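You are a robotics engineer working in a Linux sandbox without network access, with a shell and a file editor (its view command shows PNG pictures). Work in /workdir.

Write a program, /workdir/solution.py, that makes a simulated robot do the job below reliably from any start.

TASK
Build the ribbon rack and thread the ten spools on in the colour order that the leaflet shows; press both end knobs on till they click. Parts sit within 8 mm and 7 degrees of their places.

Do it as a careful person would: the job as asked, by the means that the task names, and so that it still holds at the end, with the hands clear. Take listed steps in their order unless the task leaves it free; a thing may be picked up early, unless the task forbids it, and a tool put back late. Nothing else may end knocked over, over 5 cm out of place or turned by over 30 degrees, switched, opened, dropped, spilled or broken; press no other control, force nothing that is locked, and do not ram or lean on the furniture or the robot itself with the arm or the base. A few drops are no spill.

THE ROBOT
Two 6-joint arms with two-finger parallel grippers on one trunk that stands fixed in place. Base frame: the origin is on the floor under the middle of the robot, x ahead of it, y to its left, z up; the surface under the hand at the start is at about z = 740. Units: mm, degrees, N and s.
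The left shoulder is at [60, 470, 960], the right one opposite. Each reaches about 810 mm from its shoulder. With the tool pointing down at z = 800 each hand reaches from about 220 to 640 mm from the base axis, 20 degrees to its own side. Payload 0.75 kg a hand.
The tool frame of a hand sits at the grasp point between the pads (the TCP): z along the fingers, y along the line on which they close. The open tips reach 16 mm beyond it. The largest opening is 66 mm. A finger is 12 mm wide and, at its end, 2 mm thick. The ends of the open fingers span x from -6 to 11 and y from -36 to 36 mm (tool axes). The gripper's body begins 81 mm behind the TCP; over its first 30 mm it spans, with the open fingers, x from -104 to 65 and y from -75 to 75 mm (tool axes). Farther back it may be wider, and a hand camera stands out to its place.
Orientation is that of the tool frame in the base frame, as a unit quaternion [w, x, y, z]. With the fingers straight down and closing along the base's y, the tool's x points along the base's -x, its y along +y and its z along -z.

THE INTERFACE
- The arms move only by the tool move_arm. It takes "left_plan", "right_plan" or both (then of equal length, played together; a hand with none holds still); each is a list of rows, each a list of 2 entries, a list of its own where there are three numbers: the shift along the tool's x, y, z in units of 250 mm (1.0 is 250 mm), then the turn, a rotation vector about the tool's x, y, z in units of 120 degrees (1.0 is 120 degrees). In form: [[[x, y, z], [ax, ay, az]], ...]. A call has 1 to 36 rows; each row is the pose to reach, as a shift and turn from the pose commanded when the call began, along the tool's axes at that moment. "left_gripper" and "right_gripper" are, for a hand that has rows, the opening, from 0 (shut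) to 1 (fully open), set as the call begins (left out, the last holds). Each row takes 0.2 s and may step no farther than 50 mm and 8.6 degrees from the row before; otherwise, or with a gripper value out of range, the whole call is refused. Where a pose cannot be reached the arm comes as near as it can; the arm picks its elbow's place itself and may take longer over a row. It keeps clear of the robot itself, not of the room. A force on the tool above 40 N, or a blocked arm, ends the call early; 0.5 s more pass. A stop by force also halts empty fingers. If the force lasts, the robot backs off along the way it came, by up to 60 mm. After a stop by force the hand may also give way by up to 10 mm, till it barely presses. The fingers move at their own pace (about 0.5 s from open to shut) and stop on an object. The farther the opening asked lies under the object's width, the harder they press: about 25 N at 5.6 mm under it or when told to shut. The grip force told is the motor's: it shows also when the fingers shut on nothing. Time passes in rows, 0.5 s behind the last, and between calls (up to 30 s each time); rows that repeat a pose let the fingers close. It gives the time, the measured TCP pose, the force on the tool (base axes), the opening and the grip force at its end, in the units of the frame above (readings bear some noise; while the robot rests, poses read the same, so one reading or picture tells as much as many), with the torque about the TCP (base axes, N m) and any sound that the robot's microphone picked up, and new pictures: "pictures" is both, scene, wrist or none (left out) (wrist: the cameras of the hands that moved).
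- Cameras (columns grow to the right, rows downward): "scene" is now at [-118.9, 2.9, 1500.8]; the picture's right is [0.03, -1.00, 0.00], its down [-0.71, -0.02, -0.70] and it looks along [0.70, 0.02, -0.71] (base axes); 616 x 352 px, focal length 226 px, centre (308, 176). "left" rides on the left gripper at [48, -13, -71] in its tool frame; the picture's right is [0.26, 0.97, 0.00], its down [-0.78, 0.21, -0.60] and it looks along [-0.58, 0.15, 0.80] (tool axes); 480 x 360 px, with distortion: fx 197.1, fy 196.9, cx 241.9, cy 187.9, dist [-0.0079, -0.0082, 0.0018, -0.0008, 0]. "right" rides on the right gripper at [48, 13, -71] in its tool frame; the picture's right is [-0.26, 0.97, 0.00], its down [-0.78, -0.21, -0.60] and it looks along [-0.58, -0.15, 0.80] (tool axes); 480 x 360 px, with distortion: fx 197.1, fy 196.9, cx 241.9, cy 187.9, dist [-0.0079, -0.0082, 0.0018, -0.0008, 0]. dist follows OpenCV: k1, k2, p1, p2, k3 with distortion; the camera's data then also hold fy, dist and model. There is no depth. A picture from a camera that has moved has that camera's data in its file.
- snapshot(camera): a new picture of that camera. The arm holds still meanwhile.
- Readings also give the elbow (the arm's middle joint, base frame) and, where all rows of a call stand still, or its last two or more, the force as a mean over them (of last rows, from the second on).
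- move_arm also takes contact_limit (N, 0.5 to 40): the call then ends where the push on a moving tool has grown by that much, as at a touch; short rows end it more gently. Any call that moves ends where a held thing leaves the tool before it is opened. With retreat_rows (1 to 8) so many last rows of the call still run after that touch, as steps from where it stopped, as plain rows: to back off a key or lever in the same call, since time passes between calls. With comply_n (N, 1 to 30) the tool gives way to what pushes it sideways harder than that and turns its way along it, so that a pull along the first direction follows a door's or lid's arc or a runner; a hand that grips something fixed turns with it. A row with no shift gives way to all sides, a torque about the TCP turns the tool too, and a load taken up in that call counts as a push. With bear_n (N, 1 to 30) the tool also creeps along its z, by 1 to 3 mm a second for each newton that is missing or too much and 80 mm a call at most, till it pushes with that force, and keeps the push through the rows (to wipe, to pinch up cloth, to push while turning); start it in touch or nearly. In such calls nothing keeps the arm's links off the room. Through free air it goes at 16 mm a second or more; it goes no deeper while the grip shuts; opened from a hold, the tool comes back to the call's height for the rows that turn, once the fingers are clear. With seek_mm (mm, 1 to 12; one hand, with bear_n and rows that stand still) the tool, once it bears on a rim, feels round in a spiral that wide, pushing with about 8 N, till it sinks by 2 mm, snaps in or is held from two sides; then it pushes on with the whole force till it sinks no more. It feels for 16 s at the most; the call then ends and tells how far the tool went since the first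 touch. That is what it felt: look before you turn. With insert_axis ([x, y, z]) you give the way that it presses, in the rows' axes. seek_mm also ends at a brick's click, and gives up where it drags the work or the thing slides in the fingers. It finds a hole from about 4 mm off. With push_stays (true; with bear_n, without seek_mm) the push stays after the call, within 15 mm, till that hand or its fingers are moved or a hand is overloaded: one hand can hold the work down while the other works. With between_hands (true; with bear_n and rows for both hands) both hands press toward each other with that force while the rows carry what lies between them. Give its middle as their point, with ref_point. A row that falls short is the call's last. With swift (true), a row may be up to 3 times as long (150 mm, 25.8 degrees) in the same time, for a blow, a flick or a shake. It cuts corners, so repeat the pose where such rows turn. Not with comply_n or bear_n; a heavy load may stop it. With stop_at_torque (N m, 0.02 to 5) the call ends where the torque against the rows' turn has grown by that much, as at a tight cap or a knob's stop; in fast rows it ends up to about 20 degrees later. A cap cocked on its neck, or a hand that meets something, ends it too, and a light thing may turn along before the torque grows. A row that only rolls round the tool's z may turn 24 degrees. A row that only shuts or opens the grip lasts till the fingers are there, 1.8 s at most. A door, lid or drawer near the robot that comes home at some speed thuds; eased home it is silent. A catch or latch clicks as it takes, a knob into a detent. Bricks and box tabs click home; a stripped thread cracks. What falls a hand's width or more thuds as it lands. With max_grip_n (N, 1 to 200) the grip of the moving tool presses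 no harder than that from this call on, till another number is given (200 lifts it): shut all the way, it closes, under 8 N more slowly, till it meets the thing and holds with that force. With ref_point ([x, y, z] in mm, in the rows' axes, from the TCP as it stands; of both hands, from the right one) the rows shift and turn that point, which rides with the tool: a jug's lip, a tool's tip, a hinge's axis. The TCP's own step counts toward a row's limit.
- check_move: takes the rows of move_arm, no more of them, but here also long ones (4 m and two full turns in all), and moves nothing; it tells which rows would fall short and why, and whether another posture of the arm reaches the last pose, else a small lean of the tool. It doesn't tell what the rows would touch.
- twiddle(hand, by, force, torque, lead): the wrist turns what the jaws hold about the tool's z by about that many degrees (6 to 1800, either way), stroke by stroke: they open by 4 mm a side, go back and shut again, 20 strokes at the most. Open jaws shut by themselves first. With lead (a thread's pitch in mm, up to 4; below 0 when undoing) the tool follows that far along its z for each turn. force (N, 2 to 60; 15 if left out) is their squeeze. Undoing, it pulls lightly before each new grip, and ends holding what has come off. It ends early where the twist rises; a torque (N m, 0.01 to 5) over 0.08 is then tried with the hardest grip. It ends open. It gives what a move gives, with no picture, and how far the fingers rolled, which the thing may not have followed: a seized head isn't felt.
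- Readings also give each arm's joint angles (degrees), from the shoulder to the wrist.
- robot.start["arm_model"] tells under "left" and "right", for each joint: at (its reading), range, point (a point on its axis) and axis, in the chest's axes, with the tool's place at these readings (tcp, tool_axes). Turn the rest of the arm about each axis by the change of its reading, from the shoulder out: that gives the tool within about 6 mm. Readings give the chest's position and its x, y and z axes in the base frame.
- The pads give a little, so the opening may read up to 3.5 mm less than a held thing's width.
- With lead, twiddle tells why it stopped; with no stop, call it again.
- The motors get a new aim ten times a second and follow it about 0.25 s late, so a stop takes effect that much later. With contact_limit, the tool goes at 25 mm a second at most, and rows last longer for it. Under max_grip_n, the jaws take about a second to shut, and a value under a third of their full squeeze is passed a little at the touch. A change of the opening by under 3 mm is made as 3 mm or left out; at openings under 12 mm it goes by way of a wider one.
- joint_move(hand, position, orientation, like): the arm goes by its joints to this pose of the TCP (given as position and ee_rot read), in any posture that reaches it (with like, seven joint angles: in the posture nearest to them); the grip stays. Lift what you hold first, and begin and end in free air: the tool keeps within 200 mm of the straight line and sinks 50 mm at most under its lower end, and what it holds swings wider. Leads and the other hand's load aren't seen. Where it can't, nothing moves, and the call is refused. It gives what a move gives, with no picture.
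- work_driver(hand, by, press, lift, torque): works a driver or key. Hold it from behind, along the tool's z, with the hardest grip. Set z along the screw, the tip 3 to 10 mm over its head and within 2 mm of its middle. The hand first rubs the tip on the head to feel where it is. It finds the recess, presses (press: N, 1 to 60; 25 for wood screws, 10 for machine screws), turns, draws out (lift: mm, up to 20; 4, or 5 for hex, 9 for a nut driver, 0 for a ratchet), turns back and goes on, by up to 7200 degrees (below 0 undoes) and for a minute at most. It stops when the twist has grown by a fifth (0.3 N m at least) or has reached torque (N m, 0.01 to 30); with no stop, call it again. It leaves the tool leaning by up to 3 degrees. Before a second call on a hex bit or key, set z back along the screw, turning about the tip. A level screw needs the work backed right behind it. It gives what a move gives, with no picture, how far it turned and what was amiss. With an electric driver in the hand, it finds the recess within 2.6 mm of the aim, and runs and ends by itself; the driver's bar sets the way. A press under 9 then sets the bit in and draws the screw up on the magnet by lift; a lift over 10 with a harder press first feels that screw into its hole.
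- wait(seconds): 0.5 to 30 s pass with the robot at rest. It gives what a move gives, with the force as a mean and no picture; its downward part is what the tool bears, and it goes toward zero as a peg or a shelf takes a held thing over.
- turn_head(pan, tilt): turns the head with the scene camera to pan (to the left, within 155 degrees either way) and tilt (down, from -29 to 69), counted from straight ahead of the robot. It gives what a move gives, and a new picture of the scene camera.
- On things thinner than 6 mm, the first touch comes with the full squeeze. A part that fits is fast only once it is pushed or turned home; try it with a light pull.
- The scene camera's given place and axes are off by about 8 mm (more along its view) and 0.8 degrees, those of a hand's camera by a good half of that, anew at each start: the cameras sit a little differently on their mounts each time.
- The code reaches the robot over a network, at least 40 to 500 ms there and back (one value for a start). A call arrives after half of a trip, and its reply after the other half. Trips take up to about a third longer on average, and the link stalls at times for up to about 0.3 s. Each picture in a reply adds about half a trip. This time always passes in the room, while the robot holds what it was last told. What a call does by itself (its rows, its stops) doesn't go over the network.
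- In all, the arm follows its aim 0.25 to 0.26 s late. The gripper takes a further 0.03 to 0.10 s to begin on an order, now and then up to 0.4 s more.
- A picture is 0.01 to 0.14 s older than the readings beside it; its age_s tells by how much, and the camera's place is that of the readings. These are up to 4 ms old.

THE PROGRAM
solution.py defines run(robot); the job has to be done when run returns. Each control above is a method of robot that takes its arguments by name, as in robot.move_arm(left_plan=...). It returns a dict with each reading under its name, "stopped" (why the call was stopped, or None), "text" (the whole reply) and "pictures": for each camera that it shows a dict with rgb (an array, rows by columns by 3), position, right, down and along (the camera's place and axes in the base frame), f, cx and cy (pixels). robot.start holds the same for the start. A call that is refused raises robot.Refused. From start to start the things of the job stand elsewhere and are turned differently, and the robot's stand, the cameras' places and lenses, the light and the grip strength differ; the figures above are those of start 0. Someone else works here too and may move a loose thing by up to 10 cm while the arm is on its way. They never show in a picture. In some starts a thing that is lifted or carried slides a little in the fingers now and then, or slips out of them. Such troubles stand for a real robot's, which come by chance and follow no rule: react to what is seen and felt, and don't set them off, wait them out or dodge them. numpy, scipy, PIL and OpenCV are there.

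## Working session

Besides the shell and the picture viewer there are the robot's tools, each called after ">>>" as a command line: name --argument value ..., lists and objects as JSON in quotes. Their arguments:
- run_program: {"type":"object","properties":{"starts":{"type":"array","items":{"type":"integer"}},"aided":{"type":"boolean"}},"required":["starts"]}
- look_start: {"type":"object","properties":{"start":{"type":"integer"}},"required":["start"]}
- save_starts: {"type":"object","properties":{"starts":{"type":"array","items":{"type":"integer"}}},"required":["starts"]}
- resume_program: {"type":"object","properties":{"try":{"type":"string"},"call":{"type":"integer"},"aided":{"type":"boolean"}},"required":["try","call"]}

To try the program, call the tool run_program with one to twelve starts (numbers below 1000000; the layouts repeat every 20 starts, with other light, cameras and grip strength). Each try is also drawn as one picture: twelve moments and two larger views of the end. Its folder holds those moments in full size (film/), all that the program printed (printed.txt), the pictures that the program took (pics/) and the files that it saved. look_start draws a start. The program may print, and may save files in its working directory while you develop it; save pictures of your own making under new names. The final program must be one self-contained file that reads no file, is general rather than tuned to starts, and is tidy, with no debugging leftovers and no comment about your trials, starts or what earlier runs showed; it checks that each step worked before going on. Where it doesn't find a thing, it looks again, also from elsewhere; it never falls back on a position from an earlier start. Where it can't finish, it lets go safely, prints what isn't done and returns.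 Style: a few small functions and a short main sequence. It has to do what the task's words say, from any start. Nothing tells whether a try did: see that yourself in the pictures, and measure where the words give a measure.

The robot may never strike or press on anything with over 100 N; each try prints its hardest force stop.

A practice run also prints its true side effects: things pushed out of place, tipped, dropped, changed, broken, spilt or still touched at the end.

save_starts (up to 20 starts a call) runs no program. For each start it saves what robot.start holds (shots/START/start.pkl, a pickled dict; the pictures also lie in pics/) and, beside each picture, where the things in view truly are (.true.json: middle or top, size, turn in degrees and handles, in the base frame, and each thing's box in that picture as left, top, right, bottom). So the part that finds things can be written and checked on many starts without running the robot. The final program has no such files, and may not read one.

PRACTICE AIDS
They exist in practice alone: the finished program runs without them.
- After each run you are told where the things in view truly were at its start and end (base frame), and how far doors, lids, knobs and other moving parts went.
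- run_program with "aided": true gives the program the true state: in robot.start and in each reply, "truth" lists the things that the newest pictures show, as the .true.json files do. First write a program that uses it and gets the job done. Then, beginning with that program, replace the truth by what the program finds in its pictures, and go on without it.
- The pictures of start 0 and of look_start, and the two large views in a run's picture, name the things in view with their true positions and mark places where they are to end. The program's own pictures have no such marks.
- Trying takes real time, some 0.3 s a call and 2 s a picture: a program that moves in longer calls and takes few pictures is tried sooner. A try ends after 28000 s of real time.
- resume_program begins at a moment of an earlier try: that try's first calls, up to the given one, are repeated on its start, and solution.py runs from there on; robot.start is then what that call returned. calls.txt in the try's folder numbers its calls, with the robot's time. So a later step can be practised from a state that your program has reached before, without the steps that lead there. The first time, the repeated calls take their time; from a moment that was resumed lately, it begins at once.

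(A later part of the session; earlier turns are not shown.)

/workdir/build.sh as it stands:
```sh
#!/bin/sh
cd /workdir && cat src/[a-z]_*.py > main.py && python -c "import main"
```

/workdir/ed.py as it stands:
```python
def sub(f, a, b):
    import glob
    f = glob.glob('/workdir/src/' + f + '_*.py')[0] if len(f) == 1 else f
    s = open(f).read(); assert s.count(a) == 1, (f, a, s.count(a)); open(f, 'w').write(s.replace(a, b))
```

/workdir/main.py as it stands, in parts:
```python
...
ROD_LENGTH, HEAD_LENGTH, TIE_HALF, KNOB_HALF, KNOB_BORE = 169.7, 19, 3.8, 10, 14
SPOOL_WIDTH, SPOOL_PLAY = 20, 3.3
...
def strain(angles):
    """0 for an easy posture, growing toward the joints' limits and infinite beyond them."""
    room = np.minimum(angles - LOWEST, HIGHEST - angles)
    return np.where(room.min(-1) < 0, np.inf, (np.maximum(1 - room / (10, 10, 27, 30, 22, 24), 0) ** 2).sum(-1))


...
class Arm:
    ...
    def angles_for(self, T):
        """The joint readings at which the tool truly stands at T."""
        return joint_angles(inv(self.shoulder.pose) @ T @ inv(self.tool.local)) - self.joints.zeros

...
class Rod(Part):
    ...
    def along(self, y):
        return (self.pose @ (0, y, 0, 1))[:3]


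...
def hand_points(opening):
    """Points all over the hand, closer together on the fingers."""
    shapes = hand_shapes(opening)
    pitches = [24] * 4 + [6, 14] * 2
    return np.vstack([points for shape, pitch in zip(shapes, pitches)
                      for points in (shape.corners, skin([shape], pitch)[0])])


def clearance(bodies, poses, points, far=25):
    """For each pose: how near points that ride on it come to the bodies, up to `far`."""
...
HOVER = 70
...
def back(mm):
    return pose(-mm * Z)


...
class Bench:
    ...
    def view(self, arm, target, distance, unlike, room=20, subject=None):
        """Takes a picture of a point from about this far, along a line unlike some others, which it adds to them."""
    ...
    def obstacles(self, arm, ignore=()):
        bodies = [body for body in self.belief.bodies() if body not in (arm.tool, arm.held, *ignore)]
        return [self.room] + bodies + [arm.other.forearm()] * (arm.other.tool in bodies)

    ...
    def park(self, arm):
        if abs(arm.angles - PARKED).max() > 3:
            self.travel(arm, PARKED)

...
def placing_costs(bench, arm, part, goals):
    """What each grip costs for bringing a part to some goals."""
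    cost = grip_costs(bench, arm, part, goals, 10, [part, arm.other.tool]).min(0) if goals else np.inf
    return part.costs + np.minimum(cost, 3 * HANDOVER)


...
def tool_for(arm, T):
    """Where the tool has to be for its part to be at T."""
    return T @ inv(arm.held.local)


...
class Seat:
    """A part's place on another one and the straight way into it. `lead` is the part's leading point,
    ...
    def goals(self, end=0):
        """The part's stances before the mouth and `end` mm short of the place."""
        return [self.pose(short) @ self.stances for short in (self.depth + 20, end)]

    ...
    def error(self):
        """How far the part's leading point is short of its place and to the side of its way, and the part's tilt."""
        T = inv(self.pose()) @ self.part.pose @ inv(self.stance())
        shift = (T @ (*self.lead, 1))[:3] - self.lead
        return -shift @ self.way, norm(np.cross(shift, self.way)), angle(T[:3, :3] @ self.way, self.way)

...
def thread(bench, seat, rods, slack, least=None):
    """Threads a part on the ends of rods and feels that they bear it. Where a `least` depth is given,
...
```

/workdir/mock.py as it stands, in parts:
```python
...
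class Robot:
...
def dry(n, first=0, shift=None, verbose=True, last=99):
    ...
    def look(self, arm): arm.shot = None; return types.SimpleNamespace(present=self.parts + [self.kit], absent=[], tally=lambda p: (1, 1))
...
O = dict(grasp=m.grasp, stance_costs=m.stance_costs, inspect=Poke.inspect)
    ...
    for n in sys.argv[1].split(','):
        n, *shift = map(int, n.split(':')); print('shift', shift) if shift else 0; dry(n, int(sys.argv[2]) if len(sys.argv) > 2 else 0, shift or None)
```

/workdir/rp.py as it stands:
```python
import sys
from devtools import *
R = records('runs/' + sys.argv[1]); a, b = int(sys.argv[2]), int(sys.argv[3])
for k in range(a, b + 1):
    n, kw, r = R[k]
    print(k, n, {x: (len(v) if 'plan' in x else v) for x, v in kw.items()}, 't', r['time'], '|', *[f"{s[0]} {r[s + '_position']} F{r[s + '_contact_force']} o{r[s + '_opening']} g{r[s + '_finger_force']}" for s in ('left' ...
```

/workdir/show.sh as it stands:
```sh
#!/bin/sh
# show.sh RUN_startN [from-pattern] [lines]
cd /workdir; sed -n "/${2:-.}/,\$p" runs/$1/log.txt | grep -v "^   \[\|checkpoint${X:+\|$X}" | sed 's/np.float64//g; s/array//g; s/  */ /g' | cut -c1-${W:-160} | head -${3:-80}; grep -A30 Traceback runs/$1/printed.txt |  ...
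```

```bash
cd /workdir && cat > p3.py <<'EOF'
from ed import sub
sub('h', '''    """Lets the other hand look at some rods, since one that was missed has been pushed back.
    Returns how far the held part is on the rod that it is on the least."""''', '''    """Looks at some rods, since one that was missed has been pushed back.
    Returns how far the held part is on the rod that it is on the least."""''')
sub('h', '''    bench.view(arm.other, np.mean([rod.along(HEAD_LENGTH + 3) for rod in rods], axis=0), 200, [], 35)
    bench.park(arm.other)
''', '''    if arm is bench.right:
        bench.view(bench.left, np.mean([rod.along(HEAD_LENGTH + 3) for rod in rods], axis=0), 200, [], 35)
        bench.park(bench.left)
    bench.look(arm)
''')
EOF
python p3.py && ./build.sh && sed -i 's/dry(n, int(sys.argv\[2\]) if len(sys.argv) > 2 else 0, shift or None)/dry(n, int(sys.argv[2]) if len(sys.argv) > 2 else 0, shift or None, last=int(sys.argv[3]) + 2 if len(sys.argv) > 3 else 99)/' mock.py && export OMP_NUM_THREADS=1 NOISE=1 && (timeout 560 python mock.py 9,9,9,9,9,14,14,14,17,17,17,15,15,15,15 13 13 > m1.txt 2>&1 & timeout 560 python mock.py 1,2,3,4,5,6,7,8,10,11,12,13,16,18,19 13 13 > m2.txt 2>&1; wait; cat m1.txt m2.txt | grep -v calls | sed 's/pokeL0.8 //g')
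```

```text
9 tie bar L:w7.6,z[0.60.-0.8] stinf/0 R:w7.6,z[-0.11.0.1] st4.5/4 (7s)
9 tie bar L:w7.6,z[0.60.-0.8] stinf/0 R:w7.6,z[-0.20.7-0.7] st4.6/4 (6s)
9 tie bar L:w7.6,z[0.60.-0.8] st3.1/1 (4s)
9 tie bar L:w7.6,z[0.60.-0.8] stinf/0 R:w7.6,z[-0.11.0.1] st5.0/4 (6s)
9 tie bar L:w7.6,z[0.60.-0.8] stinf/0 R:w7.6,z[-0.11.0.1] st4.6/4 (6s)
14 tie bar L:w7.6,z[0.-0.-1.] stinf/0 R:w7.6,z[-0.1.-0.3] st0.8/0 (7s)
14 tie bar L:w7.6,z[0.-0.-1.] stinf/0 R:w7.6,z[-0.1.-0.3] st0.6/0 (7s)
14 tie bar L:w7.6,z[0.-0.-1.] stinf/0 R:w7.6,z[-0.1.-0.3] st0.5/0 (7s)
17 tie bar L:w7.6,z[0.-0.-1.] stinf/0 R:w7.6,z[-0.30.9-0.2] st0.7/0 (6s)
17 tie bar L:w7.6,z[0.-0.-1.] stinf/0 R:w7.6,z[-0.60.7-0.4] st0.9/0 (6s)
17 tie bar L:w7.6,z[0.-0.-1.] stinf/0 R:w7.6,z[-0.30.9-0.2] st0.9/0 (6s)
15 tie bar L:w32,z[0.0.-1.] stinf/0 R:w32,z[0.1.0.] st4.1/1 (9s)
15 tie bar L:w32,z[0.0.-1.] stinf/0 R:w32,z[0.1.0.] st3.8/1 (8s)
15 tie bar L:w32,z[0.0.-1.] stinf/0 R:w32,z[0.1.0.] st3.5/1 (8s)
15 tie bar L:w32,z[0.0.-1.] stinf/0 R:w32,z[0.1.0.] st3.5/1 (8s)
1 tie bar L:w7.6,z[0.-0.-1.] stinf/0 R:w7.6,z[0.11.0.] st0.2/0 (11s)
2 tie bar L:w7.6,z[0.2-0.-1.] st0.2/0 (6s)
3 tie bar L:w7.6,z[0.1-0.5-0.9] st2.1/1 (5s)
4 tie bar L:w7.6,z[-0.50.1-0.9] st1.6/1 (6s)
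5 tie bar L:w7.6,z[-0.20.-1.] st0.1/0 (5s)
6 tie bar L:w7.6,z[0.10.1-1.] st0.1/0 (5s)
7 tie bar L:w7.6,z[0.-0.2-1.] st0.1/0 (6s)
8 tie bar L:w7.6,z[0.10.5-0.9] st0.4/0 (7s)
10 tie bar L:w7.6,z[0.1-0.6-0.8] st0.7/0 (5s)
11 tie bar L:w7.6,z[-0.-0.2-1.] st0.2/0 (6s)
12 tie bar L:w7.6,z[0.1-0.3-0.9] stinf/0 R:w7.6,z[-0.10.9-0.3] st0.2/0 (8s)
13 tie bar L:w7.6,z[-0.30.1-0.9] st0.6/0 (6s)
16 tie bar L:w7.6,z[0.50.2-0.9] st0.3/0 (6s)
18 tie bar L:w7.6,z[0.60.3-0.8] st0.7/0 (5s)
19 tie bar L:w7.6,z[0.5-0.1-0.9] st2.5/1 (6s)
```

```bash
cd /workdir && export OMP_NUM_THREADS=1 NOISE=0.7 && (timeout 570 python mock.py 9,5,1 > m1.txt 2>&1 & timeout 570 python mock.py 17,15,6 > m2.txt 2>&1; wait; cat m1.txt m2.txt | sed 's/pokeL0.[0-9] //g; s/z\[[^]]*\]//g; s/ ([0-9]*s)//; s/ spool//' | awk '{k=$1; $1=""; a[k]=a[k] ";" $0} END {for (k in a) print k, a[k]}')
```

```text
1 ; upright L:w42, st0.0; far rod L:w11, st0.1; near rod L:w11, st0.1; red R:w47, st0.1; blue R:w47, st0.1; orange R:w47, st0.9; purple R:w47, st0.7; yellow R:w47, st0.7; pink R:w47, st0.7; green R:w47, st0.7; grey R:w47, st0.8; teal R:w47, st0.7; black R:w47, st0.7; tie bar L:w7.6, stinf/0 R:w7.6, st0.2/0; far knob R:w24, st0.2 pokeR1.4; near knob L:w24, st1.9 pokeR1.5; last check; calls 502
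5 ; upright L:w42, st0.0; far rod L:w11, st0.1; near rod L:w11, st0.1; red R:w47, st1.1; blue L:w47, st0.1; orange L:w47, st0.7; purple L:w47, st1.0; yellow L:w47, st0.8; pink L:w47, st0.9; green L:w47, st0.7; grey L:w47, st1.0; teal L:w47, st0.6; black L:w47, st0.7; tie bar L:w7.6, st0.1/0; far knob L:w24, st0.7 pokeR6.2; near knob L:w24, st0.2 pokeR1.4; last check; calls 478
6 ; upright L:w42, st0.0; far rod L:w11, st0.1; near rod L:w11, st0.1; red R:w47, st1.1; blue L:w47, st0.1; orange L:w47, st0.7; purple L:w47, st0.8; yellow L:w47, st0.8; pink L:w47, st1.0; green L:w47, st0.7; grey L:w47, st1.0; teal L:w47, st0.7; black L:w47, st1.1; tie bar L:w7.6, st0.1/0; far knob L:w24, st0.6 pokeR6.3; near knob L:w24, st0.2 pokeR1.5; last check; calls 479
9 ; upright L:w42, st0.0; far rod L:w11, st0.1; near rod L:w11, st0.1; red R:w47, st0.2; blue R:w47, st2.6; orange L:w47, st1.1; purple R:w47, st2.9; yellow R:w47, st1.5; pink R:w47, st2.8; green R:w47, st1.2; grey R:w47, stinf L:w20, stinf R:w47, stinf FAILURE no hand reaches there enter bring
15 ; upright L:w42, st0.0; far rod L:w11, st0.1; near rod L:w11, st0.1; red R:w47, st0.5; blue L:w47, st0.4; orange L:w47, st0.7; purple L:w47, st0.8; yellow R:w47, st1.8; pink L:w47, st0.9; green L:w47, st0.7; grey L:w47, st0.7; teal L:w47, st0.7; black L:w47, st0.8; tie bar L:w32, stinf/0 R:w32, st3.7/1; far knob L:w24, st0.5 pokeR2.1; near knob L:w24, st0.3 pokeR1.4; last check; calls 493
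17 ; upright L:w42, st0.0; far rod L:w11, st0.3; near rod L:w11, st0.1; red R:w47, st0.1; blue R:w47, st0.8; orange R:w47, st1.1; purple R:w47, st1.5; yellow R:w47, st0.8; pink R:w47, st1.3; green R:w47, st1.0; grey R:w47, st1.6; teal R:w47, st1.0; black R:w47, st1.9; tie bar L:w7.6, stinf/0 R:w7.6, st1.0/0; far knob L:w24, stinf R:w24, st1.0 pokeR1.6; near knob L:w24, stinf R:w24, st1.5 pokeR1.4; last check; calls 518
```

```bash
cd /workdir && cat > t60.py <<'EOF'
import mock, sys
from mock import *
def sc(bench, arm, goals):
    c = O0(bench, arm, goals)
    tools = [tool_for(arm, s) for s in goals]
    st = [strain(arm.angles_for(T)) for T in tools] + [strain(arm.angles_for(tools[-1] @ back(HOVER)))]
    cl = [clearance(bench.obstacles(arm, [arm.other.tool]), T, hand_points(round(arm.width + 7))) for T in tools]
    ok = np.flatnonzero(np.isfinite(sum(st)))
    print(arm.side, arm.held.name, 'hold', inv(arm.held.local)[:3, 2], inv(arm.held.local)[:3, 3])
    for k in ok: print('  ', k, 'z', tools[1][k][:3, 2], 'strain', np.round([s[k] for s in st], 1), 'clear', np.round([x[k] for x in cl], 1), 'cost', c[k].round(1), 'q', arm.angles_for(tools[1][k]).round())
    return c
O0 = O['stance_costs']; O['stance_costs'] = sc
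dry(9, 10, last=12)
EOF
OMP_NUM_THREADS=1 python t60.py
```

```text
right grey spool hold [-0.    0.71 -0.71] [-0.02 -2.19  2.06]
   21 z [ 0.5   0.71 -0.49] strain [0.5 1.4 0.8] clear [19.   1.2] cost 3.1 q [  39.   68.   41.   51.   18. -112.]
9 grey spool R:w47,z[-0.0.7-0.7] st3.1 (1s)
9 calls 23
```

```bash
cd /workdir && cat > p4.py <<'EOF'
from ed import sub
sub('h', '''        seat = Seat(spool, rod, (30 - ROD_LENGTH) * Y, Y, SPOOL_WIDTH / 2, 40, 5)
        arm = thread(bench, seat, [rod], SPOOL_PLAY)
''', '''        half = SPOOL_WIDTH / 2
        deep, shallow = (Seat(spool, rod, (depth - half - ROD_LENGTH) * Y, Y, half, depth, 5) for depth in (40, 28))
        easy = any(placing_costs(bench, arm, spool, deep.goals()).min() < 2 for arm in bench.arms)
        arm = thread(bench, deep if easy else shallow, [rod], SPOOL_PLAY)
''')
sub('h', '''else seat.error()[0] < seat.depth / 2:''', '''else seat.depth - seat.error()[0] > 20:''')
EOF
python p4.py && ./build.sh && export OMP_NUM_THREADS=1 NOISE=0.7 && (timeout 570 python mock.py 9,9,9 3 13 > m1.txt 2>&1 & timeout 570 python mock.py 14,10,12 3 13 > m2.txt 2>&1; wait; cat m1.txt m2.txt | sed 's/pokeL0.[0-9] //g; s/z\[[^]]*\]//g; s/ ([0-9]*s)//; s/ spool//' | awk '{k=$1; $1=""; a[k]=a[k] ";" $0} END {for (k in a) print k, a[k]}')
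```

```text
9 ; red R:w47, st0.2; blue R:w47, st1.0; orange L:w47, st0.9; purple R:w47, st1.7; yellow R:w47, st1.2; pink R:w47, st2.8; green R:w47, st1.3; grey R:w47, st3.2; teal R:w47, st1.3; black R:w47, st3.2; tie bar L:w7.6, stinf/0 R:w7.6, st4.7/4; calls 264; red R:w47, st0.2; blue R:w47, st1.0; orange L:w47, st0.9; purple R:w47, st2.1; yellow R:w47, st1.2; pink R:w47, st2.4; green R:w47, st1.5; grey R:w47, st3.0; teal R:w47, st1.2; black R:w47, st3.2; tie bar L:w7.6, stinf/0 R:w7.6, st4.7/4; calls 263; red R:w47, st0.3; blue R:w47, st1.5; orange L:w47, st0.9; purple R:w47, st1.8; yellow R:w47, st1.2; pink R:w47, st2.9; green R:w47, st1.2; grey R:w47, st2.8; teal R:w47, st1.3; black R:w47, st2.7; tie bar L:w7.6, stinf/0 R:w7.6, st4.9/4; calls 265
10 ; red R:w47, st0.1; blue R:w47, st1.2; orange L:w47, st0.8; purple R:w47, st1.6; yellow R:w47, st0.9; pink R:w47, st1.8; green R:w47, st1.0; grey R:w47, st1.3; teal R:w47, st1.0; black R:w47, st1.1; tie bar L:w7.6, st0.8/0; calls 257
12 ; red R:w47, st0.1; blue R:w47, st0.2; orange R:w47, st0.7; purple R:w47, st1.2; yellow R:w47, st1.0; pink R:w47, st0.8; green R:w47, st0.8; grey R:w47, st1.2; teal R:w47, st0.7; black R:w47, st1.2; tie bar L:w7.6, stinf/0 R:w7.6, st0.2/0; calls 268
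14 ; red R:w47, st0.1; blue R:w47, st0.7; orange R:w47, st0.8; purple R:w47, st1.3; yellow R:w47, st0.8; pink R:w47, st1.6; green R:w47, st1.2; grey R:w47, st1.2; teal R:w47, st1.3; black R:w47, st1.5; tie bar L:w7.6, stinf/0 R:w7.6, st0.7/0; calls 267
```

```bash
cd /workdir && sed -i 's/^dry(9, 10, last=12)/dry(9, 8, last=14)/; s/^def sc(bench, arm, goals):/def sc(bench, arm, goals):\n    print("depth", (np.linalg.inv(bench.upright.pose) @ goals[1][0])[1, 3].round(1), [placing_costs(bench, a, arm.held, goals).min().round(1) for a in bench.arms])/' t60.py && OMP_NUM_THREADS=1 python t60.py
```

```text
depth -130.7 [np.float64(12.0), np.float64(2.9)]
right pink spool hold [ 0.35  0.71 -0.61] [-4.49 -9.24  7.97]
   0 z [ 0.35  0.72 -0.6 ] strain [0.  1.2 0. ] clear [25.   1.4] cost 2.2 q [ 36.  68.  34.  41.  35. -92.]
   22 z [ 0.61  0.71 -0.34] strain [0.3 1.  0.4] clear [8.9 0.7] cost 3.4 q [ 39.  62.  59. 136.  14. 152.]
   23 z [ 0.5   0.71 -0.49] strain [0.6 0.8 1.1] clear [25.   0.7] cost 3.0 q [  37.   62.   51.   66.   17. -128.]
9 pink spool R:w47,z[0.40.7-0.6] st2.2 (1s)
depth -118.7 [np.float64(0.9), np.float64(1.0)]
right green spool hold [ 0.    0.26 -0.97] [ 0.1  -1.06  2.81]
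   19 z [ 0.93  0.26 -0.25] strain [0.  0.1 0. ] clear [-7.4  1.3] cost inf q [  58.   62.   64. -108.   44.   42.]
   20 z [ 0.84  0.26 -0.48] strain [0. 0. 0.] clear [-1.2  1.6] cost inf q [ 56.  58.  62. -82.  34.  21.]
   21 z [ 0.68  0.27 -0.68] strain [0.2 0.  0. ] clear [5.6 2.2] cost 1.6 q [ 54.  58.  54. -44.  34. -12.]
   22 z [ 0.48  0.27 -0.83] strain [0.  0.3 0. ] clear [11.1  2.2] cost 1.3 q [ 50.  62.  38. -16.  49. -36.]
9 green spool R:w47,z[0.0.3-1.] st1.3 (2s)
depth -130.0 [np.float64(12.0), np.float64(3.1)]
right grey spool hold [ 0.    0.71 -0.71] [ 0.02 -9.12  9.26]
   20 z [ 0.61  0.71 -0.34] strain [0.3 0.9 0.4] clear [8.2 1.1] cost 3.2 q [ 39.  62.  59. 136.  14. -28.]
   21 z [ 0.5   0.71 -0.49] strain [0.5 0.8 0.6] clear [24.5  1.7] cost 2.5 q [37. 62. 51. 65. 17. 53.]
   22 z [ 0.35  0.72 -0.6 ] strain [0.  1.3 0. ] clear [24.8  2. ] cost 2.0 q [36. 68. 34. 41. 35. 88.]
9 grey spool R:w47,z[0.0.7-0.7] st2.0 (2s)
depth -118.0 [np.float64(0.8), np.float64(1.0)]
right teal spool hold [ 0.    0.26 -0.97] [ 0.01 -0.81  2.88]
   19 z [ 0.93  0.26 -0.25] strain [0.  0.1 0. ] clear [14.2  1.6] cost 2.7 q [  58.   62.   63. -108.   44.   42.]
   20 z [ 0.84  0.27 -0.48] strain [0. 0. 0.] clear [18.   1.8] cost 1.8 q [ 56.  58.  61. -82.  34.  21.]
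   21 z [ 0.68  0.27 -0.68] strain [0.2 0.  0. ] clear [18.3  1.9] cost 1.4 q [ 54.  58.  54. -44.  34. -12.]
   22 z [ 0.48  0.27 -0.83] strain [0.  0.4 0. ] clear [21.2  2.2] cost 1.2 q [ 51.  63.  37. -15.  49. -36.]
9 teal spool R:w47,z[0.0.3-1.] st1.2 (2s)
depth -129.3 [np.float64(12.0), np.float64(3.1)]
right black spool hold [ 0.    0.71 -0.71] [ 0.01 -2.11  2.13]
   20 z [ 0.61  0.71 -0.34] strain [0.5 1.7 0.5] clear [16.5  0.7] cost 3.7 q [ 39.  65.  54. 130.  12. 159.]
   21 z [ 0.5   0.71 -0.49] strain [0.5 1.1 0.9] clear [19.1  1.1] cost 3.0 q [  38.   66.   45.   58.   18. -120.]
9 black spool R:w47,z[0.0.7-0.7] st3.0 (2s)
9 calls 105
```

>>> run_program --starts '[1009,1017,1015,1005]'

```text
start 1009: the program ran to its end; ended at 1202 s after 618 calls; force stops 0; side effects: none; picture: runs/037_start1009/film.png
truly, at the start (base frame, mm): white upright middle [580.0, 251.0, 797.0], turned -90.0 degrees; headed rod middle [442.0, 104.0, 767.0], turned 0.0 degrees; blue ribbon spool middle [571.0, -105.0, 772.0], turned 0.0 degrees; purple ribbon spool middle [488.0, -161.0, 772.0], turned 0.0 degrees; pink ribbon spool middle [654.0, -105.0, 772.0], turned 0.0 degrees; grey ribbon spool middle [488.0, -49.0, 772.0], turned 0.0 degrees; black ribbon spool middle [405.0, -105.0, 772.0], turned 0.0 degrees; headed rod middle [386.0, 104.0, 767.0], turned 0.0 degrees; red ribbon spool middle [654.0, -161.0, 772.0], turned 0.0 degrees; orange ribbon spool middle [405.0, -49.0, 772.0], turned 0.0 degrees; yellow ribbon spool middle [571.0, -161.0, 772.0], turned 0.0 degrees; green ribbon spool middle [405.0, -161.0, 772.0], turned 0.0 degrees; teal ribbon spool middle [488.0, -105.0, 772.0], turned 0.0 degrees; white tie bar middle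 [580.0, 334.0, 765.0], turned -90.0 degrees; brown end knob middle [425.0, 330.0, 761.0], turned 0.0 degrees; brown end knob middle [425.0, 267.0, 761.0], turned 0.0 degrees
truly, at the end (base frame, mm): white upright middle [576.0, 157.0, 805.0], turned -90.0 degrees; headed rod middle [620.0, 103.0, 823.0], turned 14.0 degrees; blue ribbon spool middle [620.0, 125.0, 821.0], turned 1.0 degrees; purple ribbon spool middle [620.0, 105.0, 820.0], turned 2.0 degrees; pink ribbon spool middle [620.0, 85.0, 819.0], turned 2.0 degrees; grey ribbon spool middle [619.0, 65.0, 819.0], turned 3.0 degrees; black ribbon spool middle [620.0, 43.0, 818.0], turned 2.0 degrees; headed rod middle [533.0, 103.0, 823.0], turned 14.0 degrees; red ribbon spool middle [533.0, 122.0, 821.0], turned 4.0 degrees; orange ribbon spool middle [533.0, 102.0, 820.0], turned 2.0 degrees; yellow ribbon spool middle [533.0, 82.0, 819.0], turned 4.0 degrees; green ribbon spool middle [533.0, 62.0, 819.0], turned 11.0 degrees; teal ribbon spool middle [533.0, 42.0, 818.0], turned 2.0 degrees; white tie bar middle [577.0, 28.0, 819.0], turned -89.0 degrees; brown end knob middle [533.0, 12.0, 820.0], turned 2.0 degrees; brown end knob middle [620.0, 12.0, 820.0], turned -3.0 degrees
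The rack is built.

start 1017: the program ran to its end; ended at 1568 s after 792 calls; force stops 0; side effects: none; picture: runs/037_start1017/film.png
truly, at the start (base frame, mm): white upright middle [580.0, 201.0, 797.0], turned -90.0 degrees; headed rod middle [442.0, 54.0, 767.0], turned 0.0 degrees; blue ribbon spool middle [571.0, -155.0, 772.0], turned 0.0 degrees; purple ribbon spool middle [488.0, -211.0, 772.0], turned 0.0 degrees; pink ribbon spool middle [654.0, -155.0, 772.0], turned 0.0 degrees; grey ribbon spool middle [488.0, -99.0, 772.0], turned 0.0 degrees; black ribbon spool middle [405.0, -155.0, 772.0], turned 0.0 degrees; headed rod middle [386.0, 54.0, 767.0], turned 0.0 degrees; red ribbon spool middle [654.0, -211.0, 772.0], turned 0.0 degrees; orange ribbon spool middle [405.0, -99.0, 772.0], turned 0.0 degrees; yellow ribbon spool middle [571.0, -211.0, 772.0], turned 0.0 degrees; green ribbon spool middle [405.0, -211.0, 772.0], turned 0.0 degrees; teal ribbon spool middle [488.0, -155.0, 772.0], turned 0.0 degrees; white tie bar middle [549.0, 299.0, 765.0], turned -89.0 degrees; brown end knob middle [425.0, 280.0, 761.0], turned 0.0 degrees; brown end knob middle [425.0, 217.0, 761.0], turned 0.0 degrees
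truly, at the end (base frame, mm): white upright middle [576.0, 106.0, 805.0], turned -90.0 degrees; headed rod middle [619.0, 52.0, 823.0], turned 13.0 degrees; blue ribbon spool middle [619.0, 74.0, 821.0], turned 2.0 degrees; purple ribbon spool middle [618.0, 54.0, 820.0], turned 2.0 degrees; pink ribbon spool middle [618.0, 34.0, 819.0], turned 8.0 degrees; grey ribbon spool middle [619.0, 14.0, 819.0], turned 3.0 degrees; black ribbon spool middle [619.0, -6.0, 818.0], turned 3.0 degrees; headed rod middle [533.0, 53.0, 823.0], turned 13.0 degrees; red ribbon spool middle [533.0, 71.0, 821.0], turned 8.0 degrees; orange ribbon spool middle [533.0, 51.0, 820.0], turned 1.0 degrees; yellow ribbon spool middle [533.0, 31.0, 819.0], turned 0.0 degrees; green ribbon spool middle [533.0, 11.0, 819.0], turned 4.0 degrees; teal ribbon spool middle [533.0, -9.0, 818.0], turned 2.0 degrees; white tie bar middle [575.0, -23.0, 819.0], turned 90.0 degrees; brown end knob middle [533.0, -38.0, 820.0], turned 0.0 degrees; brown end knob middle [618.0, -39.0, 820.0], turned -170.0 degrees
Trouble: the far knob did not click.
Trouble: the far knob did not click.
Trouble: the near knob missed the rod.
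The rack is built.

start 1015: the program ran to its end; ended at 1181 s after 585 calls; force stops 0; side effects: none; picture: runs/037_start1015/film.png
truly, at the start (base frame, mm): white upright middle [480.0, 351.0, 797.0], turned -90.0 degrees; headed rod middle [342.0, 204.0, 767.0], turned 0.0 degrees; blue ribbon spool middle [471.0, -5.0, 772.0], turned 0.0 degrees; purple ribbon spool middle [388.0, -61.0, 772.0], turned 0.0 degrees; pink ribbon spool middle [554.0, -5.0, 772.0], turned 0.0 degrees; grey ribbon spool middle [388.0, 51.0, 772.0], turned 0.0 degrees; black ribbon spool middle [305.0, -5.0, 772.0], turned 0.0 degrees; headed rod middle [286.0, 204.0, 767.0], turned 0.0 degrees; red ribbon spool middle [554.0, -61.0, 772.0], turned 0.0 degrees; orange ribbon spool middle [305.0, 51.0, 772.0], turned 0.0 degrees; yellow ribbon spool middle [471.0, -61.0, 772.0], turned 0.0 degrees; green ribbon spool middle [305.0, -61.0, 772.0], turned 0.0 degrees; teal ribbon spool middle [388.0, -5.0, 772.0], turned 0.0 degrees; white tie bar middle [448.0, 493.0, 753.0], turned 104.0 degrees; brown end knob middle [325.0, 430.0, 761.0], turned 0.0 degrees; brown end knob middle [325.0, 367.0, 761.0], turned 0.0 degrees
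truly, at the end (base frame, mm): white upright middle [475.0, 257.0, 805.0], turned -90.0 degrees; blue ribbon spool middle [518.0, 221.0, 821.0], turned 2.0 degrees; purple ribbon spool middle [518.0, 201.0, 820.0], turned 58.0 degrees; pink ribbon spool middle [518.0, 181.0, 819.0], turned 7.0 degrees; grey ribbon spool middle [518.0, 161.0, 819.0], turned 8.0 degrees; black ribbon spool middle [518.0, 141.0, 818.0], turned 2.0 degrees; headed rod middle [432.0, 203.0, 823.0], turned 14.0 degrees; red ribbon spool middle [433.0, 221.0, 821.0], turned 2.0 degrees; orange ribbon spool middle [433.0, 201.0, 820.0], turned 8.0 degrees; yellow ribbon spool middle [432.0, 181.0, 819.0], turned 4.0 degrees; green ribbon spool middle [432.0, 161.0, 819.0], turned 8.0 degrees; teal ribbon spool middle [432.0, 141.0, 818.0], turned 8.0 degrees; white tie bar middle [476.0, 127.0, 819.0], turned 90.0 degrees; brown end knob middle [433.0, 112.0, 820.0], turned 4.0 degrees; brown end knob middle [519.0, 112.0, 820.0], turned 2.0 degrees; large thumb nut middle [310.0, 540.0, 757.0], turned -90.0 degrees
The rack is built.

start 1005: the program ran to its end; ended at 1373 s after 639 calls; force stops 0; side effects: none; picture: runs/037_start1005/film.png
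truly, at the start (base frame, mm): white upright middle [530.0, 351.0, 797.0], turned -90.0 degrees; headed rod middle [392.0, 204.0, 767.0], turned 0.0 degrees; blue ribbon spool middle [521.0, -5.0, 772.0], turned 0.0 degrees; purple ribbon spool middle [438.0, -61.0, 772.0], turned 0.0 degrees; pink ribbon spool middle [604.0, -5.0, 772.0], turned 0.0 degrees; grey ribbon spool middle [438.0, 51.0, 772.0], turned 0.0 degrees; black ribbon spool middle [355.0, -5.0, 772.0], turned 0.0 degrees; headed rod middle [336.0, 204.0, 767.0], turned 0.0 degrees; red ribbon spool middle [604.0, -61.0, 772.0], turned 0.0 degrees; orange ribbon spool middle [355.0, 51.0, 772.0], turned 0.0 degrees; yellow ribbon spool middle [521.0, -61.0, 772.0], turned 0.0 degrees; green ribbon spool middle [355.0, -61.0, 772.0], turned 0.0 degrees; teal ribbon spool middle [438.0, -5.0, 772.0], turned 0.0 degrees; white tie bar middle [530.0, 434.0, 765.0], turned -90.0 degrees; brown end knob middle [375.0, 430.0, 761.0], turned 0.0 degrees; brown end knob middle [375.0, 367.0, 761.0], turned 0.0 degrees
truly, at the end (base frame, mm): white upright middle [525.0, 256.0, 805.0], turned -90.0 degrees; blue ribbon spool middle [568.0, 221.0, 821.0], turned 8.0 degrees; purple ribbon spool middle [568.0, 201.0, 820.0], turned 8.0 degrees; pink ribbon spool middle [568.0, 181.0, 819.0], turned 8.0 degrees; grey ribbon spool middle [568.0, 161.0, 819.0], turned 2.0 degrees; black ribbon spool middle [568.0, 141.0, 818.0], turned 1.0 degrees; headed rod middle [482.0, 202.0, 823.0], turned 14.0 degrees; red ribbon spool middle [483.0, 220.0, 821.0], turned 4.0 degrees; orange ribbon spool middle [483.0, 200.0, 820.0], turned 42.0 degrees; yellow ribbon spool middle [483.0, 180.0, 819.0], turned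 4.0 degrees; green ribbon spool middle [483.0, 160.0, 819.0], turned 172.0 degrees; teal ribbon spool middle [482.0, 140.0, 818.0], turned 3.0 degrees; white tie bar middle [525.0, 126.0, 819.0], turned 90.0 degrees; brown end knob middle [483.0, 111.0, 820.0], turned 4.0 degrees; brown end knob middle [569.0, 112.0, 820.0], turned 1.0 degrees; large thumb nut middle [360.0, 540.0, 757.0], turned -90.0 degrees
Trouble: the far knob did not click.
The rack is built.
```

```bash
cd /workdir && grep -h 'threaded_depth\|^!!\|^== feel\|^== witness\|^== put\|^== find\|^== hand\|^END' runs/037_start1009/log.txt runs/037_start1015/log.txt runs/037_start1005/log.txt runs/037_start1017/log.txt | sed 's/np.float64//g' | cut -c1-150
```

```text
== find upright
== find tie bar
== hand over tie bar
  [461-464] threaded_depth ((23.4), [(0.7), (1.0)], [(0.2), (0.2)])
== hand over far knob
== feel
  [508-511] threaded_depth ((10.5), [(3.2)], [(0.3)])
  [567-568] threaded_depth ((11.1), [(4.7)], [(7.0)])
END 618 1201.6
== find upright
== find tie bar
== hand over tie bar
== hand over tie bar
  [442-443] threaded_depth ((19.0), [(4.6), (0.8)], [(7.0), (0.6)])
== feel
  [470-471] threaded_depth ((10.7), [(4.8)], [(7.0)])
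  [536-537] threaded_depth ((10.1), [(4.8)], [(7.0)])
END 585 1180.6
== find upright
== find tie bar
  [465-466] threaded_depth ((18.7), [(2.1), (4.8)], [(0.4), (7.0)])
  [492-493] threaded_depth ((9.4), [(4.9)], [(7.0)])
!! [520] FAILURE in fit_knob: the far knob did not click @ ['fit_knob', 'press_knob']
  [589-590] threaded_depth ((9.6), [(4.9)], [(7.0)])
END 639 1372.9
== find upright
== find tie bar
== hand over tie bar
== feel
== feel
  [453-456] threaded_depth ((16.3), [(5.6), (8.6)], [(0.2), (0.2)])
== hand over far knob
  [511-514] threaded_depth ((13.2), [(1.5)], [(0.2)])
!! [546] FAILURE in fit_knob: the far knob did not click @ ['fit_knob', 'press_knob']
!! [582] FAILURE in fit_knob: the far knob did not click @ ['fit_knob', 'press_knob']
== feel
!! [652] FAILURE in fit_knob: the near knob missed the rod @ ['fit_knob', 'thread', 'withdraw']
== hand over near knob
== hand over near knob
== hand over near knob
  [724-727] threaded_depth ((11.0), [(2.6)], [(0.3)])
END 792 1568.0
```

```bash
cd /workdir && X='held\|advance\|camera' W=150 ./show.sh 037_start1017 'fit_knob' 150
```

```text
##### fit_knob far rod time 818.5
== push home far rod
 [462-462] confirm ('far rod', True, ([ 0. , 27.63, 0. , 0. , 0. , -0. ]))
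 [462-465] approach ('left', (0.8), ([ 0.12, -0.75, -0.65]), ([-0.48, 4.38, -0.08]))
 [465-473] feed 11: left 3.7
 [459-478] push_home 1.2
== pick far knob
 choose 4.0s left tool z [ 0. -0.27 -0.96] x [ 0. 0.96 -0.27] at [-0. 3.11 11.59]
 [479-479] confirm ('far knob', True, ([-150.3 , 109.43, 11.75, -0.44, 0. , -0.03]))
 [479-483] grasp ('left', 22.3)
== hand over far knob
 [486-493] grasp ('right', 22.4)
 [484-497] hand_over right
 [508-510] borne True
 [510-511] feed 7: left 2.1
 [511-514] threaded_depth ((13.2), [(1.5)], [(0.2)])
 [517-517] confirm ('far knob', True, ([ 1.04, -166.97, -2.29, -0.71, 0. , -1.26]))
 [519-519] confirm ('far knob', True, ([ 1.08, -166.03, -1.97, -0.59, 0. , -0.6 ]))
 [519-522] approach ('right', (2.2), ([ 0.33, 0.77, -0.54]), ([ 1.32, 3.33, -0.95]))
 [524-524] confirm ('far rod', True, ([-0. , 24.45, 0. , 0. , 0. , 0. ]))
 [524-527] approach ('left', (0.9), ([ 0.12, -0.75, -0.65]), ([-0.35, 4.34, -1.43]))
 [529] together F [-5.7 3.7 0.1] at [1.2 1.3 1.5] F [-8.6 -5.5 0.8] at [-3.4 2.1 -1.4]
 [530] together F [-6. 5.4 -1.6] at [0.6 1. 1.3] F [-3.9 -3.5 0.4] at [-4. 2.7 -1.5]
 [531] together F [-3.1 8.2 -0.2] at [0.2 0.7 1.6] F [ 4.7 -1.8 -0.6] at [-4.5 2.9 -1.3]
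 [532] together F [-7.5 11.6 -0.2] at [-0.6 0.5 1.4] F [-1.7 -8.4 -1.2] at [-5. 2.9 -0.5]
 [533] together F [-7.2 14.1 0.1] at [-0.8 0.2 1.6] F [ 8.5 -6.3 -1.5] at [-5.2 3. -0.5]
 [534] together F [-0.1 14.8 0.7] at [-0.6 0.2 1.7] F [ -4. -14.8 -0.6] at [-4.1 3.1 -1.7]
 [535] together F [-0.2 17.6 0.8] at [-1.7 -0. 1.8] F [ -1.1 -16.9 -0.3] at [-4.3 3.5 -2. ]
 [536] move_arm {} stopped in row 5 (left hand): the arm was blocked (hand on something outside); the commanded pose is now the measured one :: stoppe
 [536] together F [-0.7 0.5 0.1] at [-1.9 -0.4 1.1] F [-4.7 -2.3 0.8] at [-4.9 3.6 -1.2]
 [537] move_arm {} stopped in row 6 (left hand): the arm was blocked (hand on something outside); the commanded pose is now the measured one :: stoppe
 [537] together F [-2.3 -0.5 0.8] at [-0.6 -0.6 5.1] F [-6.3 -3.9 3.4] at [-6.5 3.9 3.7]
 [538] move_arm {} stopped in row 6 (left hand): the arm was blocked (hand on something outside); the commanded pose is now the measured one :: stoppe
 [538] together F [-8.7 2.8 1.1] at [-0.9 -0.7 7.3] F [-5.2 -2.2 2. ] at [-7.2 3.9 5. ]
 [539] move_arm {} stopped in row 6 (left hand): the arm was blocked; the commanded pose is now the measured one :: stopped in row 6 (left hand): the 
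 [539] together F [ 4.7 -1.6 2.8] at [-1.4 -9.1 19.4] F [-0.1 0. 0.3] at [ 15.7 -33.8 22.1]
 [540] together F [13.2 -4. -5.3] at [-0.9 -9.2 21.9] F [ 4.1 2.5 -0.5] at [-8. -3.8 19.9]
 [528-540] squeeze False
!! [546] FAILURE in fit_knob: the far knob did not click @ ['fit_knob', 'press_knob']
== recover False
== look over
##### fit_knob far rod time 1019.0
 [551-552] confirm ('far knob', True, ([ 0.29, -167.48, -1.35, -0.16, 0.01, -0.02]))
 [555-555] confirm ('far knob', True, ([ 0.23, -167.61, -1.29, -0.67, 0.01, -0.42]))
 [555-561] approach ('right', (2.0), ([ 0.28, 0.65, -0.71]), ([-1.8 , 3.28, 3. ]))
 [563-563] confirm ('far rod', True, ([ 0. , 22.88, 0. , 0. , 0. , 0. ]))
 [563-568] approach ('left', (0.9), ([ 0.11, -0.75, -0.66]), ([0.98, 4.74, 1.43]))
 [570] together F [ 0.8 1.6 -1.5] at [0.6 3.4 0.3] F [ 1.1 -0.4 -2.7] at [-4.5 -0. 4.7]
 [571] together F [ 1.7 3. -0.8] at [1.1 3. 0.6] F [ 9.8 2.3 -1.6] at [-5.8 -0.2 6.1]
 [572] together F [ 1.2 6.1 -0.2] at [1.8 3.3 0.8] F [ 6.5 -1.9 -2.6] at [-4.9 -0.2 4.3]
 [573] together F [-1.4 8.9 -0.6] at [2.5 3. 1.2] F [ 3.7 -6.2 -2.9] at [-5.1 0. 4.5]
 [574] together F [-1. 12.6 -0.3] at [2.6 2.8 1.6] F [ -7.7 -15. -0.4] at [-4.2 -0. 5.3]
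 [575] together F [-6.6 15.2 -1.1] at [1.8 0.6 2.7] F [-3. -6.8 1.6] at [ 13.8 -30.2 17.8]
 [576] together F [11.6 -0.4 -2.4] at [2.7 0.6 3.3] F [-7.9 -4. 1.6] at [-5.1 -4.7 17.1]
 [569-576] squeeze False
!! [582] FAILURE in fit_knob: the far knob did not click @ ['fit_knob', 'press_knob']
== recover True
##### fit_knob far rod time 1084.8
 [584-585] confirm ('far knob', True, ([ -0.04, -167.27, -1.77, -1.71, 0.01, -0.58]))
 [588-588] confirm ('far knob', True, ([ -0.19, -167.53, -1.17, -1.57, 0.01, -0.49]))
 [588-591] approach ('right', (2.0), ([ 0.23, 0.77, -0.6 ]), ([0.08, 3.43, 0.54]))
 [593-593] confirm ('far rod', True, ([ 0. , 21.96, 0. , 0. , -0. , -0. ]))
 [593-596] approach ('left', (0.9), ([ 0.11, -0.74, -0.66]), ([0.84, 4.25, 0.17]))
 [598] together F [ 2. 1.6 -0.2] at [2.8 3.3 1. ] F [ 2.3 0.2 -1.5] at [-3. -1.6 -0.5]
 [599] together F [ 1.6 4.1 -0.5] at [3.1 3.1 1. ] F [-7.2 -7.2 -0.8] at [-3.1 -1.7 0.4]
 [600] together F [-1.1 7.7 -0.6] at [3.2 3. 1.3] F [ 7.3 -1.6 -2.8] at [-4.5 -1.6 1.5]
 [601] together F [ 3.3 9.2 -0.4] at [3.2 2.8 1.2] F [ 6.3 -5.7 -2.9] at [-3.9 -1.6 1. ]
 [602] together F [-7.8 13.8 0. ] at [2.9 2.7 1.3] F [ 5.2 -7.1 -1.9] at [-4.5 -1.6 1.5]
 [603] together F [-1.8 15.5 -0.4] at [2.9 2.7 1.4] F [ -4. -14.9 -1.2] at [-4.6 -1.8 1.9]
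 [604] together F [ 5. 15.3 -1.4] at [2.9 2.5 1.6] F [ -5. -17.2 -0.9] at [-4.2 -1.8 2.2]
 [605] move_arm {} stopped in row 4 (left hand): the arm was blocked (hand on something outside); the commanded pose is now the measured one :: heard:
 [605] together F [-7.6 1.7 1.1] at [2.6 2.1 1.9] F [-9.4 -5.2 0.2] at [-4.7 -2.2 3.5]
 [606] together F [ 0.6 3. -2.7] at [4.1 2.1 2.6] F [1.3 1.1 0.6] at [-5.3 -1.9 4.5]
 [597-606] squeeze True
== push home far rod
 [614-614] confirm ('far rod', True, ([ 0. , 21.58, 0. , -0. , -0. , -0. ]))
 [612-614] push_home 0.6
##### fit_knob near rod time 1155.2
== push home near rod
 [615-615] confirm ('near rod', True, ([ 0. , 29.32, 0. , 0. , -0. , -0. ]))
 [615-620] approach ('left', (0.7), ([-0.01, -0.75, -0.66]), ([1.7 , 3.13, 0.77]))
 [620-622] feed 12: left 3.8
 [614-627] push_home 0.4
== pick near knob
 choose 1.7s left tool z [ 0. -0.25 -0.97] x [-0.01 0.97 -0.25] at [-0. 0.11 11.59]
 [628-628] confirm ('near knob', True, ([-150.29, 172.62, 11.72, 0.28, 0. , 0.43]))
 [628-632] grasp ('left', 22.5)
== feel
 [640-645] feel [-2.29 0.02 0.68]
 [649-651] borne False
!! [652] FAILURE in fit_knob: the near knob missed the rod @ ['fit_knob', 'thread', 'withdraw']
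== recover False
== look over
##### fit_knob near rod time 1248.8
== push home near rod
== hand over near knob
 [661-665] grasp ('right', 20.2)
 [658-669] hand_over right
 [671-671] confirm ('near rod', True, ([-0. , 37.77, 0. , 0. , 0. , 0. ]))
 [671-674] approach ('left', (0.7), ([ 0. , -0.75, -0.66]), ([0.46, 4.17, 1.06]))
 [674-682] feed 21: left 3.1
 [658-687] push_home 0.6
== hand over near knob
 [690-697] grasp ('left', 23.0)
 [687-701] hand_over left
== hand over near knob
 [703-707] grasp ('right', 22.4)
 [701-711] hand_over right
 [722-724] borne True
 [724-724] feed 2: left 2.2
 [724-727] threaded_depth ((11.0), [(2.6)], [(0.3)])
 [730-730] confirm ('near knob', True, ([ -0.47, -168.64, -1.22, 0.22, 0. , -0.45]))
 [731-731] confirm ('near knob', True, ([ -0.38, -168.83, -1.08, 1.09, -0. , -0.56]))
 [731-734] approach ('right', (1.5), ([-0. , 0.8, -0.6]), ([-0.34, 5.63, -0.47]))
 [736-736] confirm ('near rod', True, ([ 0. , 23.93, 0. , 0. , 0. , -0. ]))
 [736-739] approach ('left', (0.8), ([ 0.01, -0.74, -0.67]), ([ 0.6 , 4.15, -0.04]))
 [741] together F [-5. 3.8 -0.6] at [ 1.2 2.9 -0.7] F [-3. -1.8 -0.3] at [-2. -0.5 -0.7]
 [742] together F [-5. 5.7 1. ] at [ 1. 2.5 -0.4] F [-6.9 -6.6 0.5] at [-1.8 -0.4 -0.3]
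 [743] together F [-1.4 7.4 0.2] at [0.8 2.3 0. ] F [-2.7 -7.4 -1.5] at [-2.4 0. -0.5]
 [744] together F [ 0.9 9.2 -2. ] at [0.9 2.1 0.1] F [ -3.6 -10.1 0.1] at [-2.8 -0.1 -0.3]
 [745] together F [-4.1 13.4 -0.3] at [0.1 2. 0.3] F [ -6.7 -14.2 0. ] at [-2. 0.2 -0.5]
 [746] together F [-4.1 15.7 -0.4] at [-1. 1.9 0.3] F [ -4.1 -15.2 -0.3] at [-3.1 0.1 -0.5]
 [747] move_arm {} None :: heard: snap
 [747] together F [-4.6 18.4 0.9] at [-1.5 1.4 0.7] F [ -0.7 -15.8 -0.8] at [-3.4 -0.4 0.7]
 [748] together F [1.3 1.9 0.1] at [-2.4 1.3 0.8] F [-0.3 -0.1 -0.7] at [-3.9 0.1 0.6]
 [740-748] squeeze True
== push home near rod
 [756-756] confirm ('near rod', True, ([ 0. , 22.18, 0. , -0. , 0. , -0. ]))
 [756-759] approach ('left', (0.8), ([ 0.01, -0.74, -0.67]), ([1.49, 3.82, 0.23]))
 [759-760] feed 5: left 3.9
 [754-765] push_home 0.7
##### finish time 1504.5
== push home far rod
 [767-767] confirm ('far rod', True, ([ 0. , 22.04, 0. , 0. , -0. , 0. ]))
 [767-770] approach ('left', (0.8), ([ 0.11, -0.75, -0.66]), ([ 0.74, 4.16, -0.77]))
 [770-771] feed 5: left 1.9
 [765-776] push_home 0.8
== push home near rod
 [777-777] confirm ('near rod', True, ([ 0. , 22.12, -0. , 0. , 0. , -0. ]))
 [777-780] approach ('left', (0.8), ([ 0.01, -0.75, -0.67]), ([0.61, 4.32, 0.18]))
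 [780-781] feed 5: left 1.3
 [776-786] push_home 0.4
== look over
== recover True
END 792 1568.0
```

```bash
cd /workdir; grep -l "bear_n\|between_hands" *.py; python rp.py 037_start1017 536 537 | cut -c1-400
```

```text
536 move_arm {'left_plan': 6, 'right_plan': 6} t 983.5 | l [618.2, 165.2, 839.4] F[-0.7, 0.5, 0.1] o0.0 g25.6 r [613.2, -57.0, 815.5] F[-4.7, -2.3, 0.8] o0.0 g26.4 | stopped in row 5 (left hand): the arm was blocked (hand on something outside); the commanded pose is now the measured one
537 move_arm {'left_plan': 6, 'right_plan': 6} t 985.2 | l [619.4, 164.9, 843.4] F[-2.3, -0.5, 0.8] o0.0 g25.9 r [614.8, -57.4, 820.2] F[-6.3, -3.9, 3.4] o0.0 g25.7 | stopped in row 6 (left hand): the arm was blocked (hand on something outside); the commanded pose is now the measured one
```

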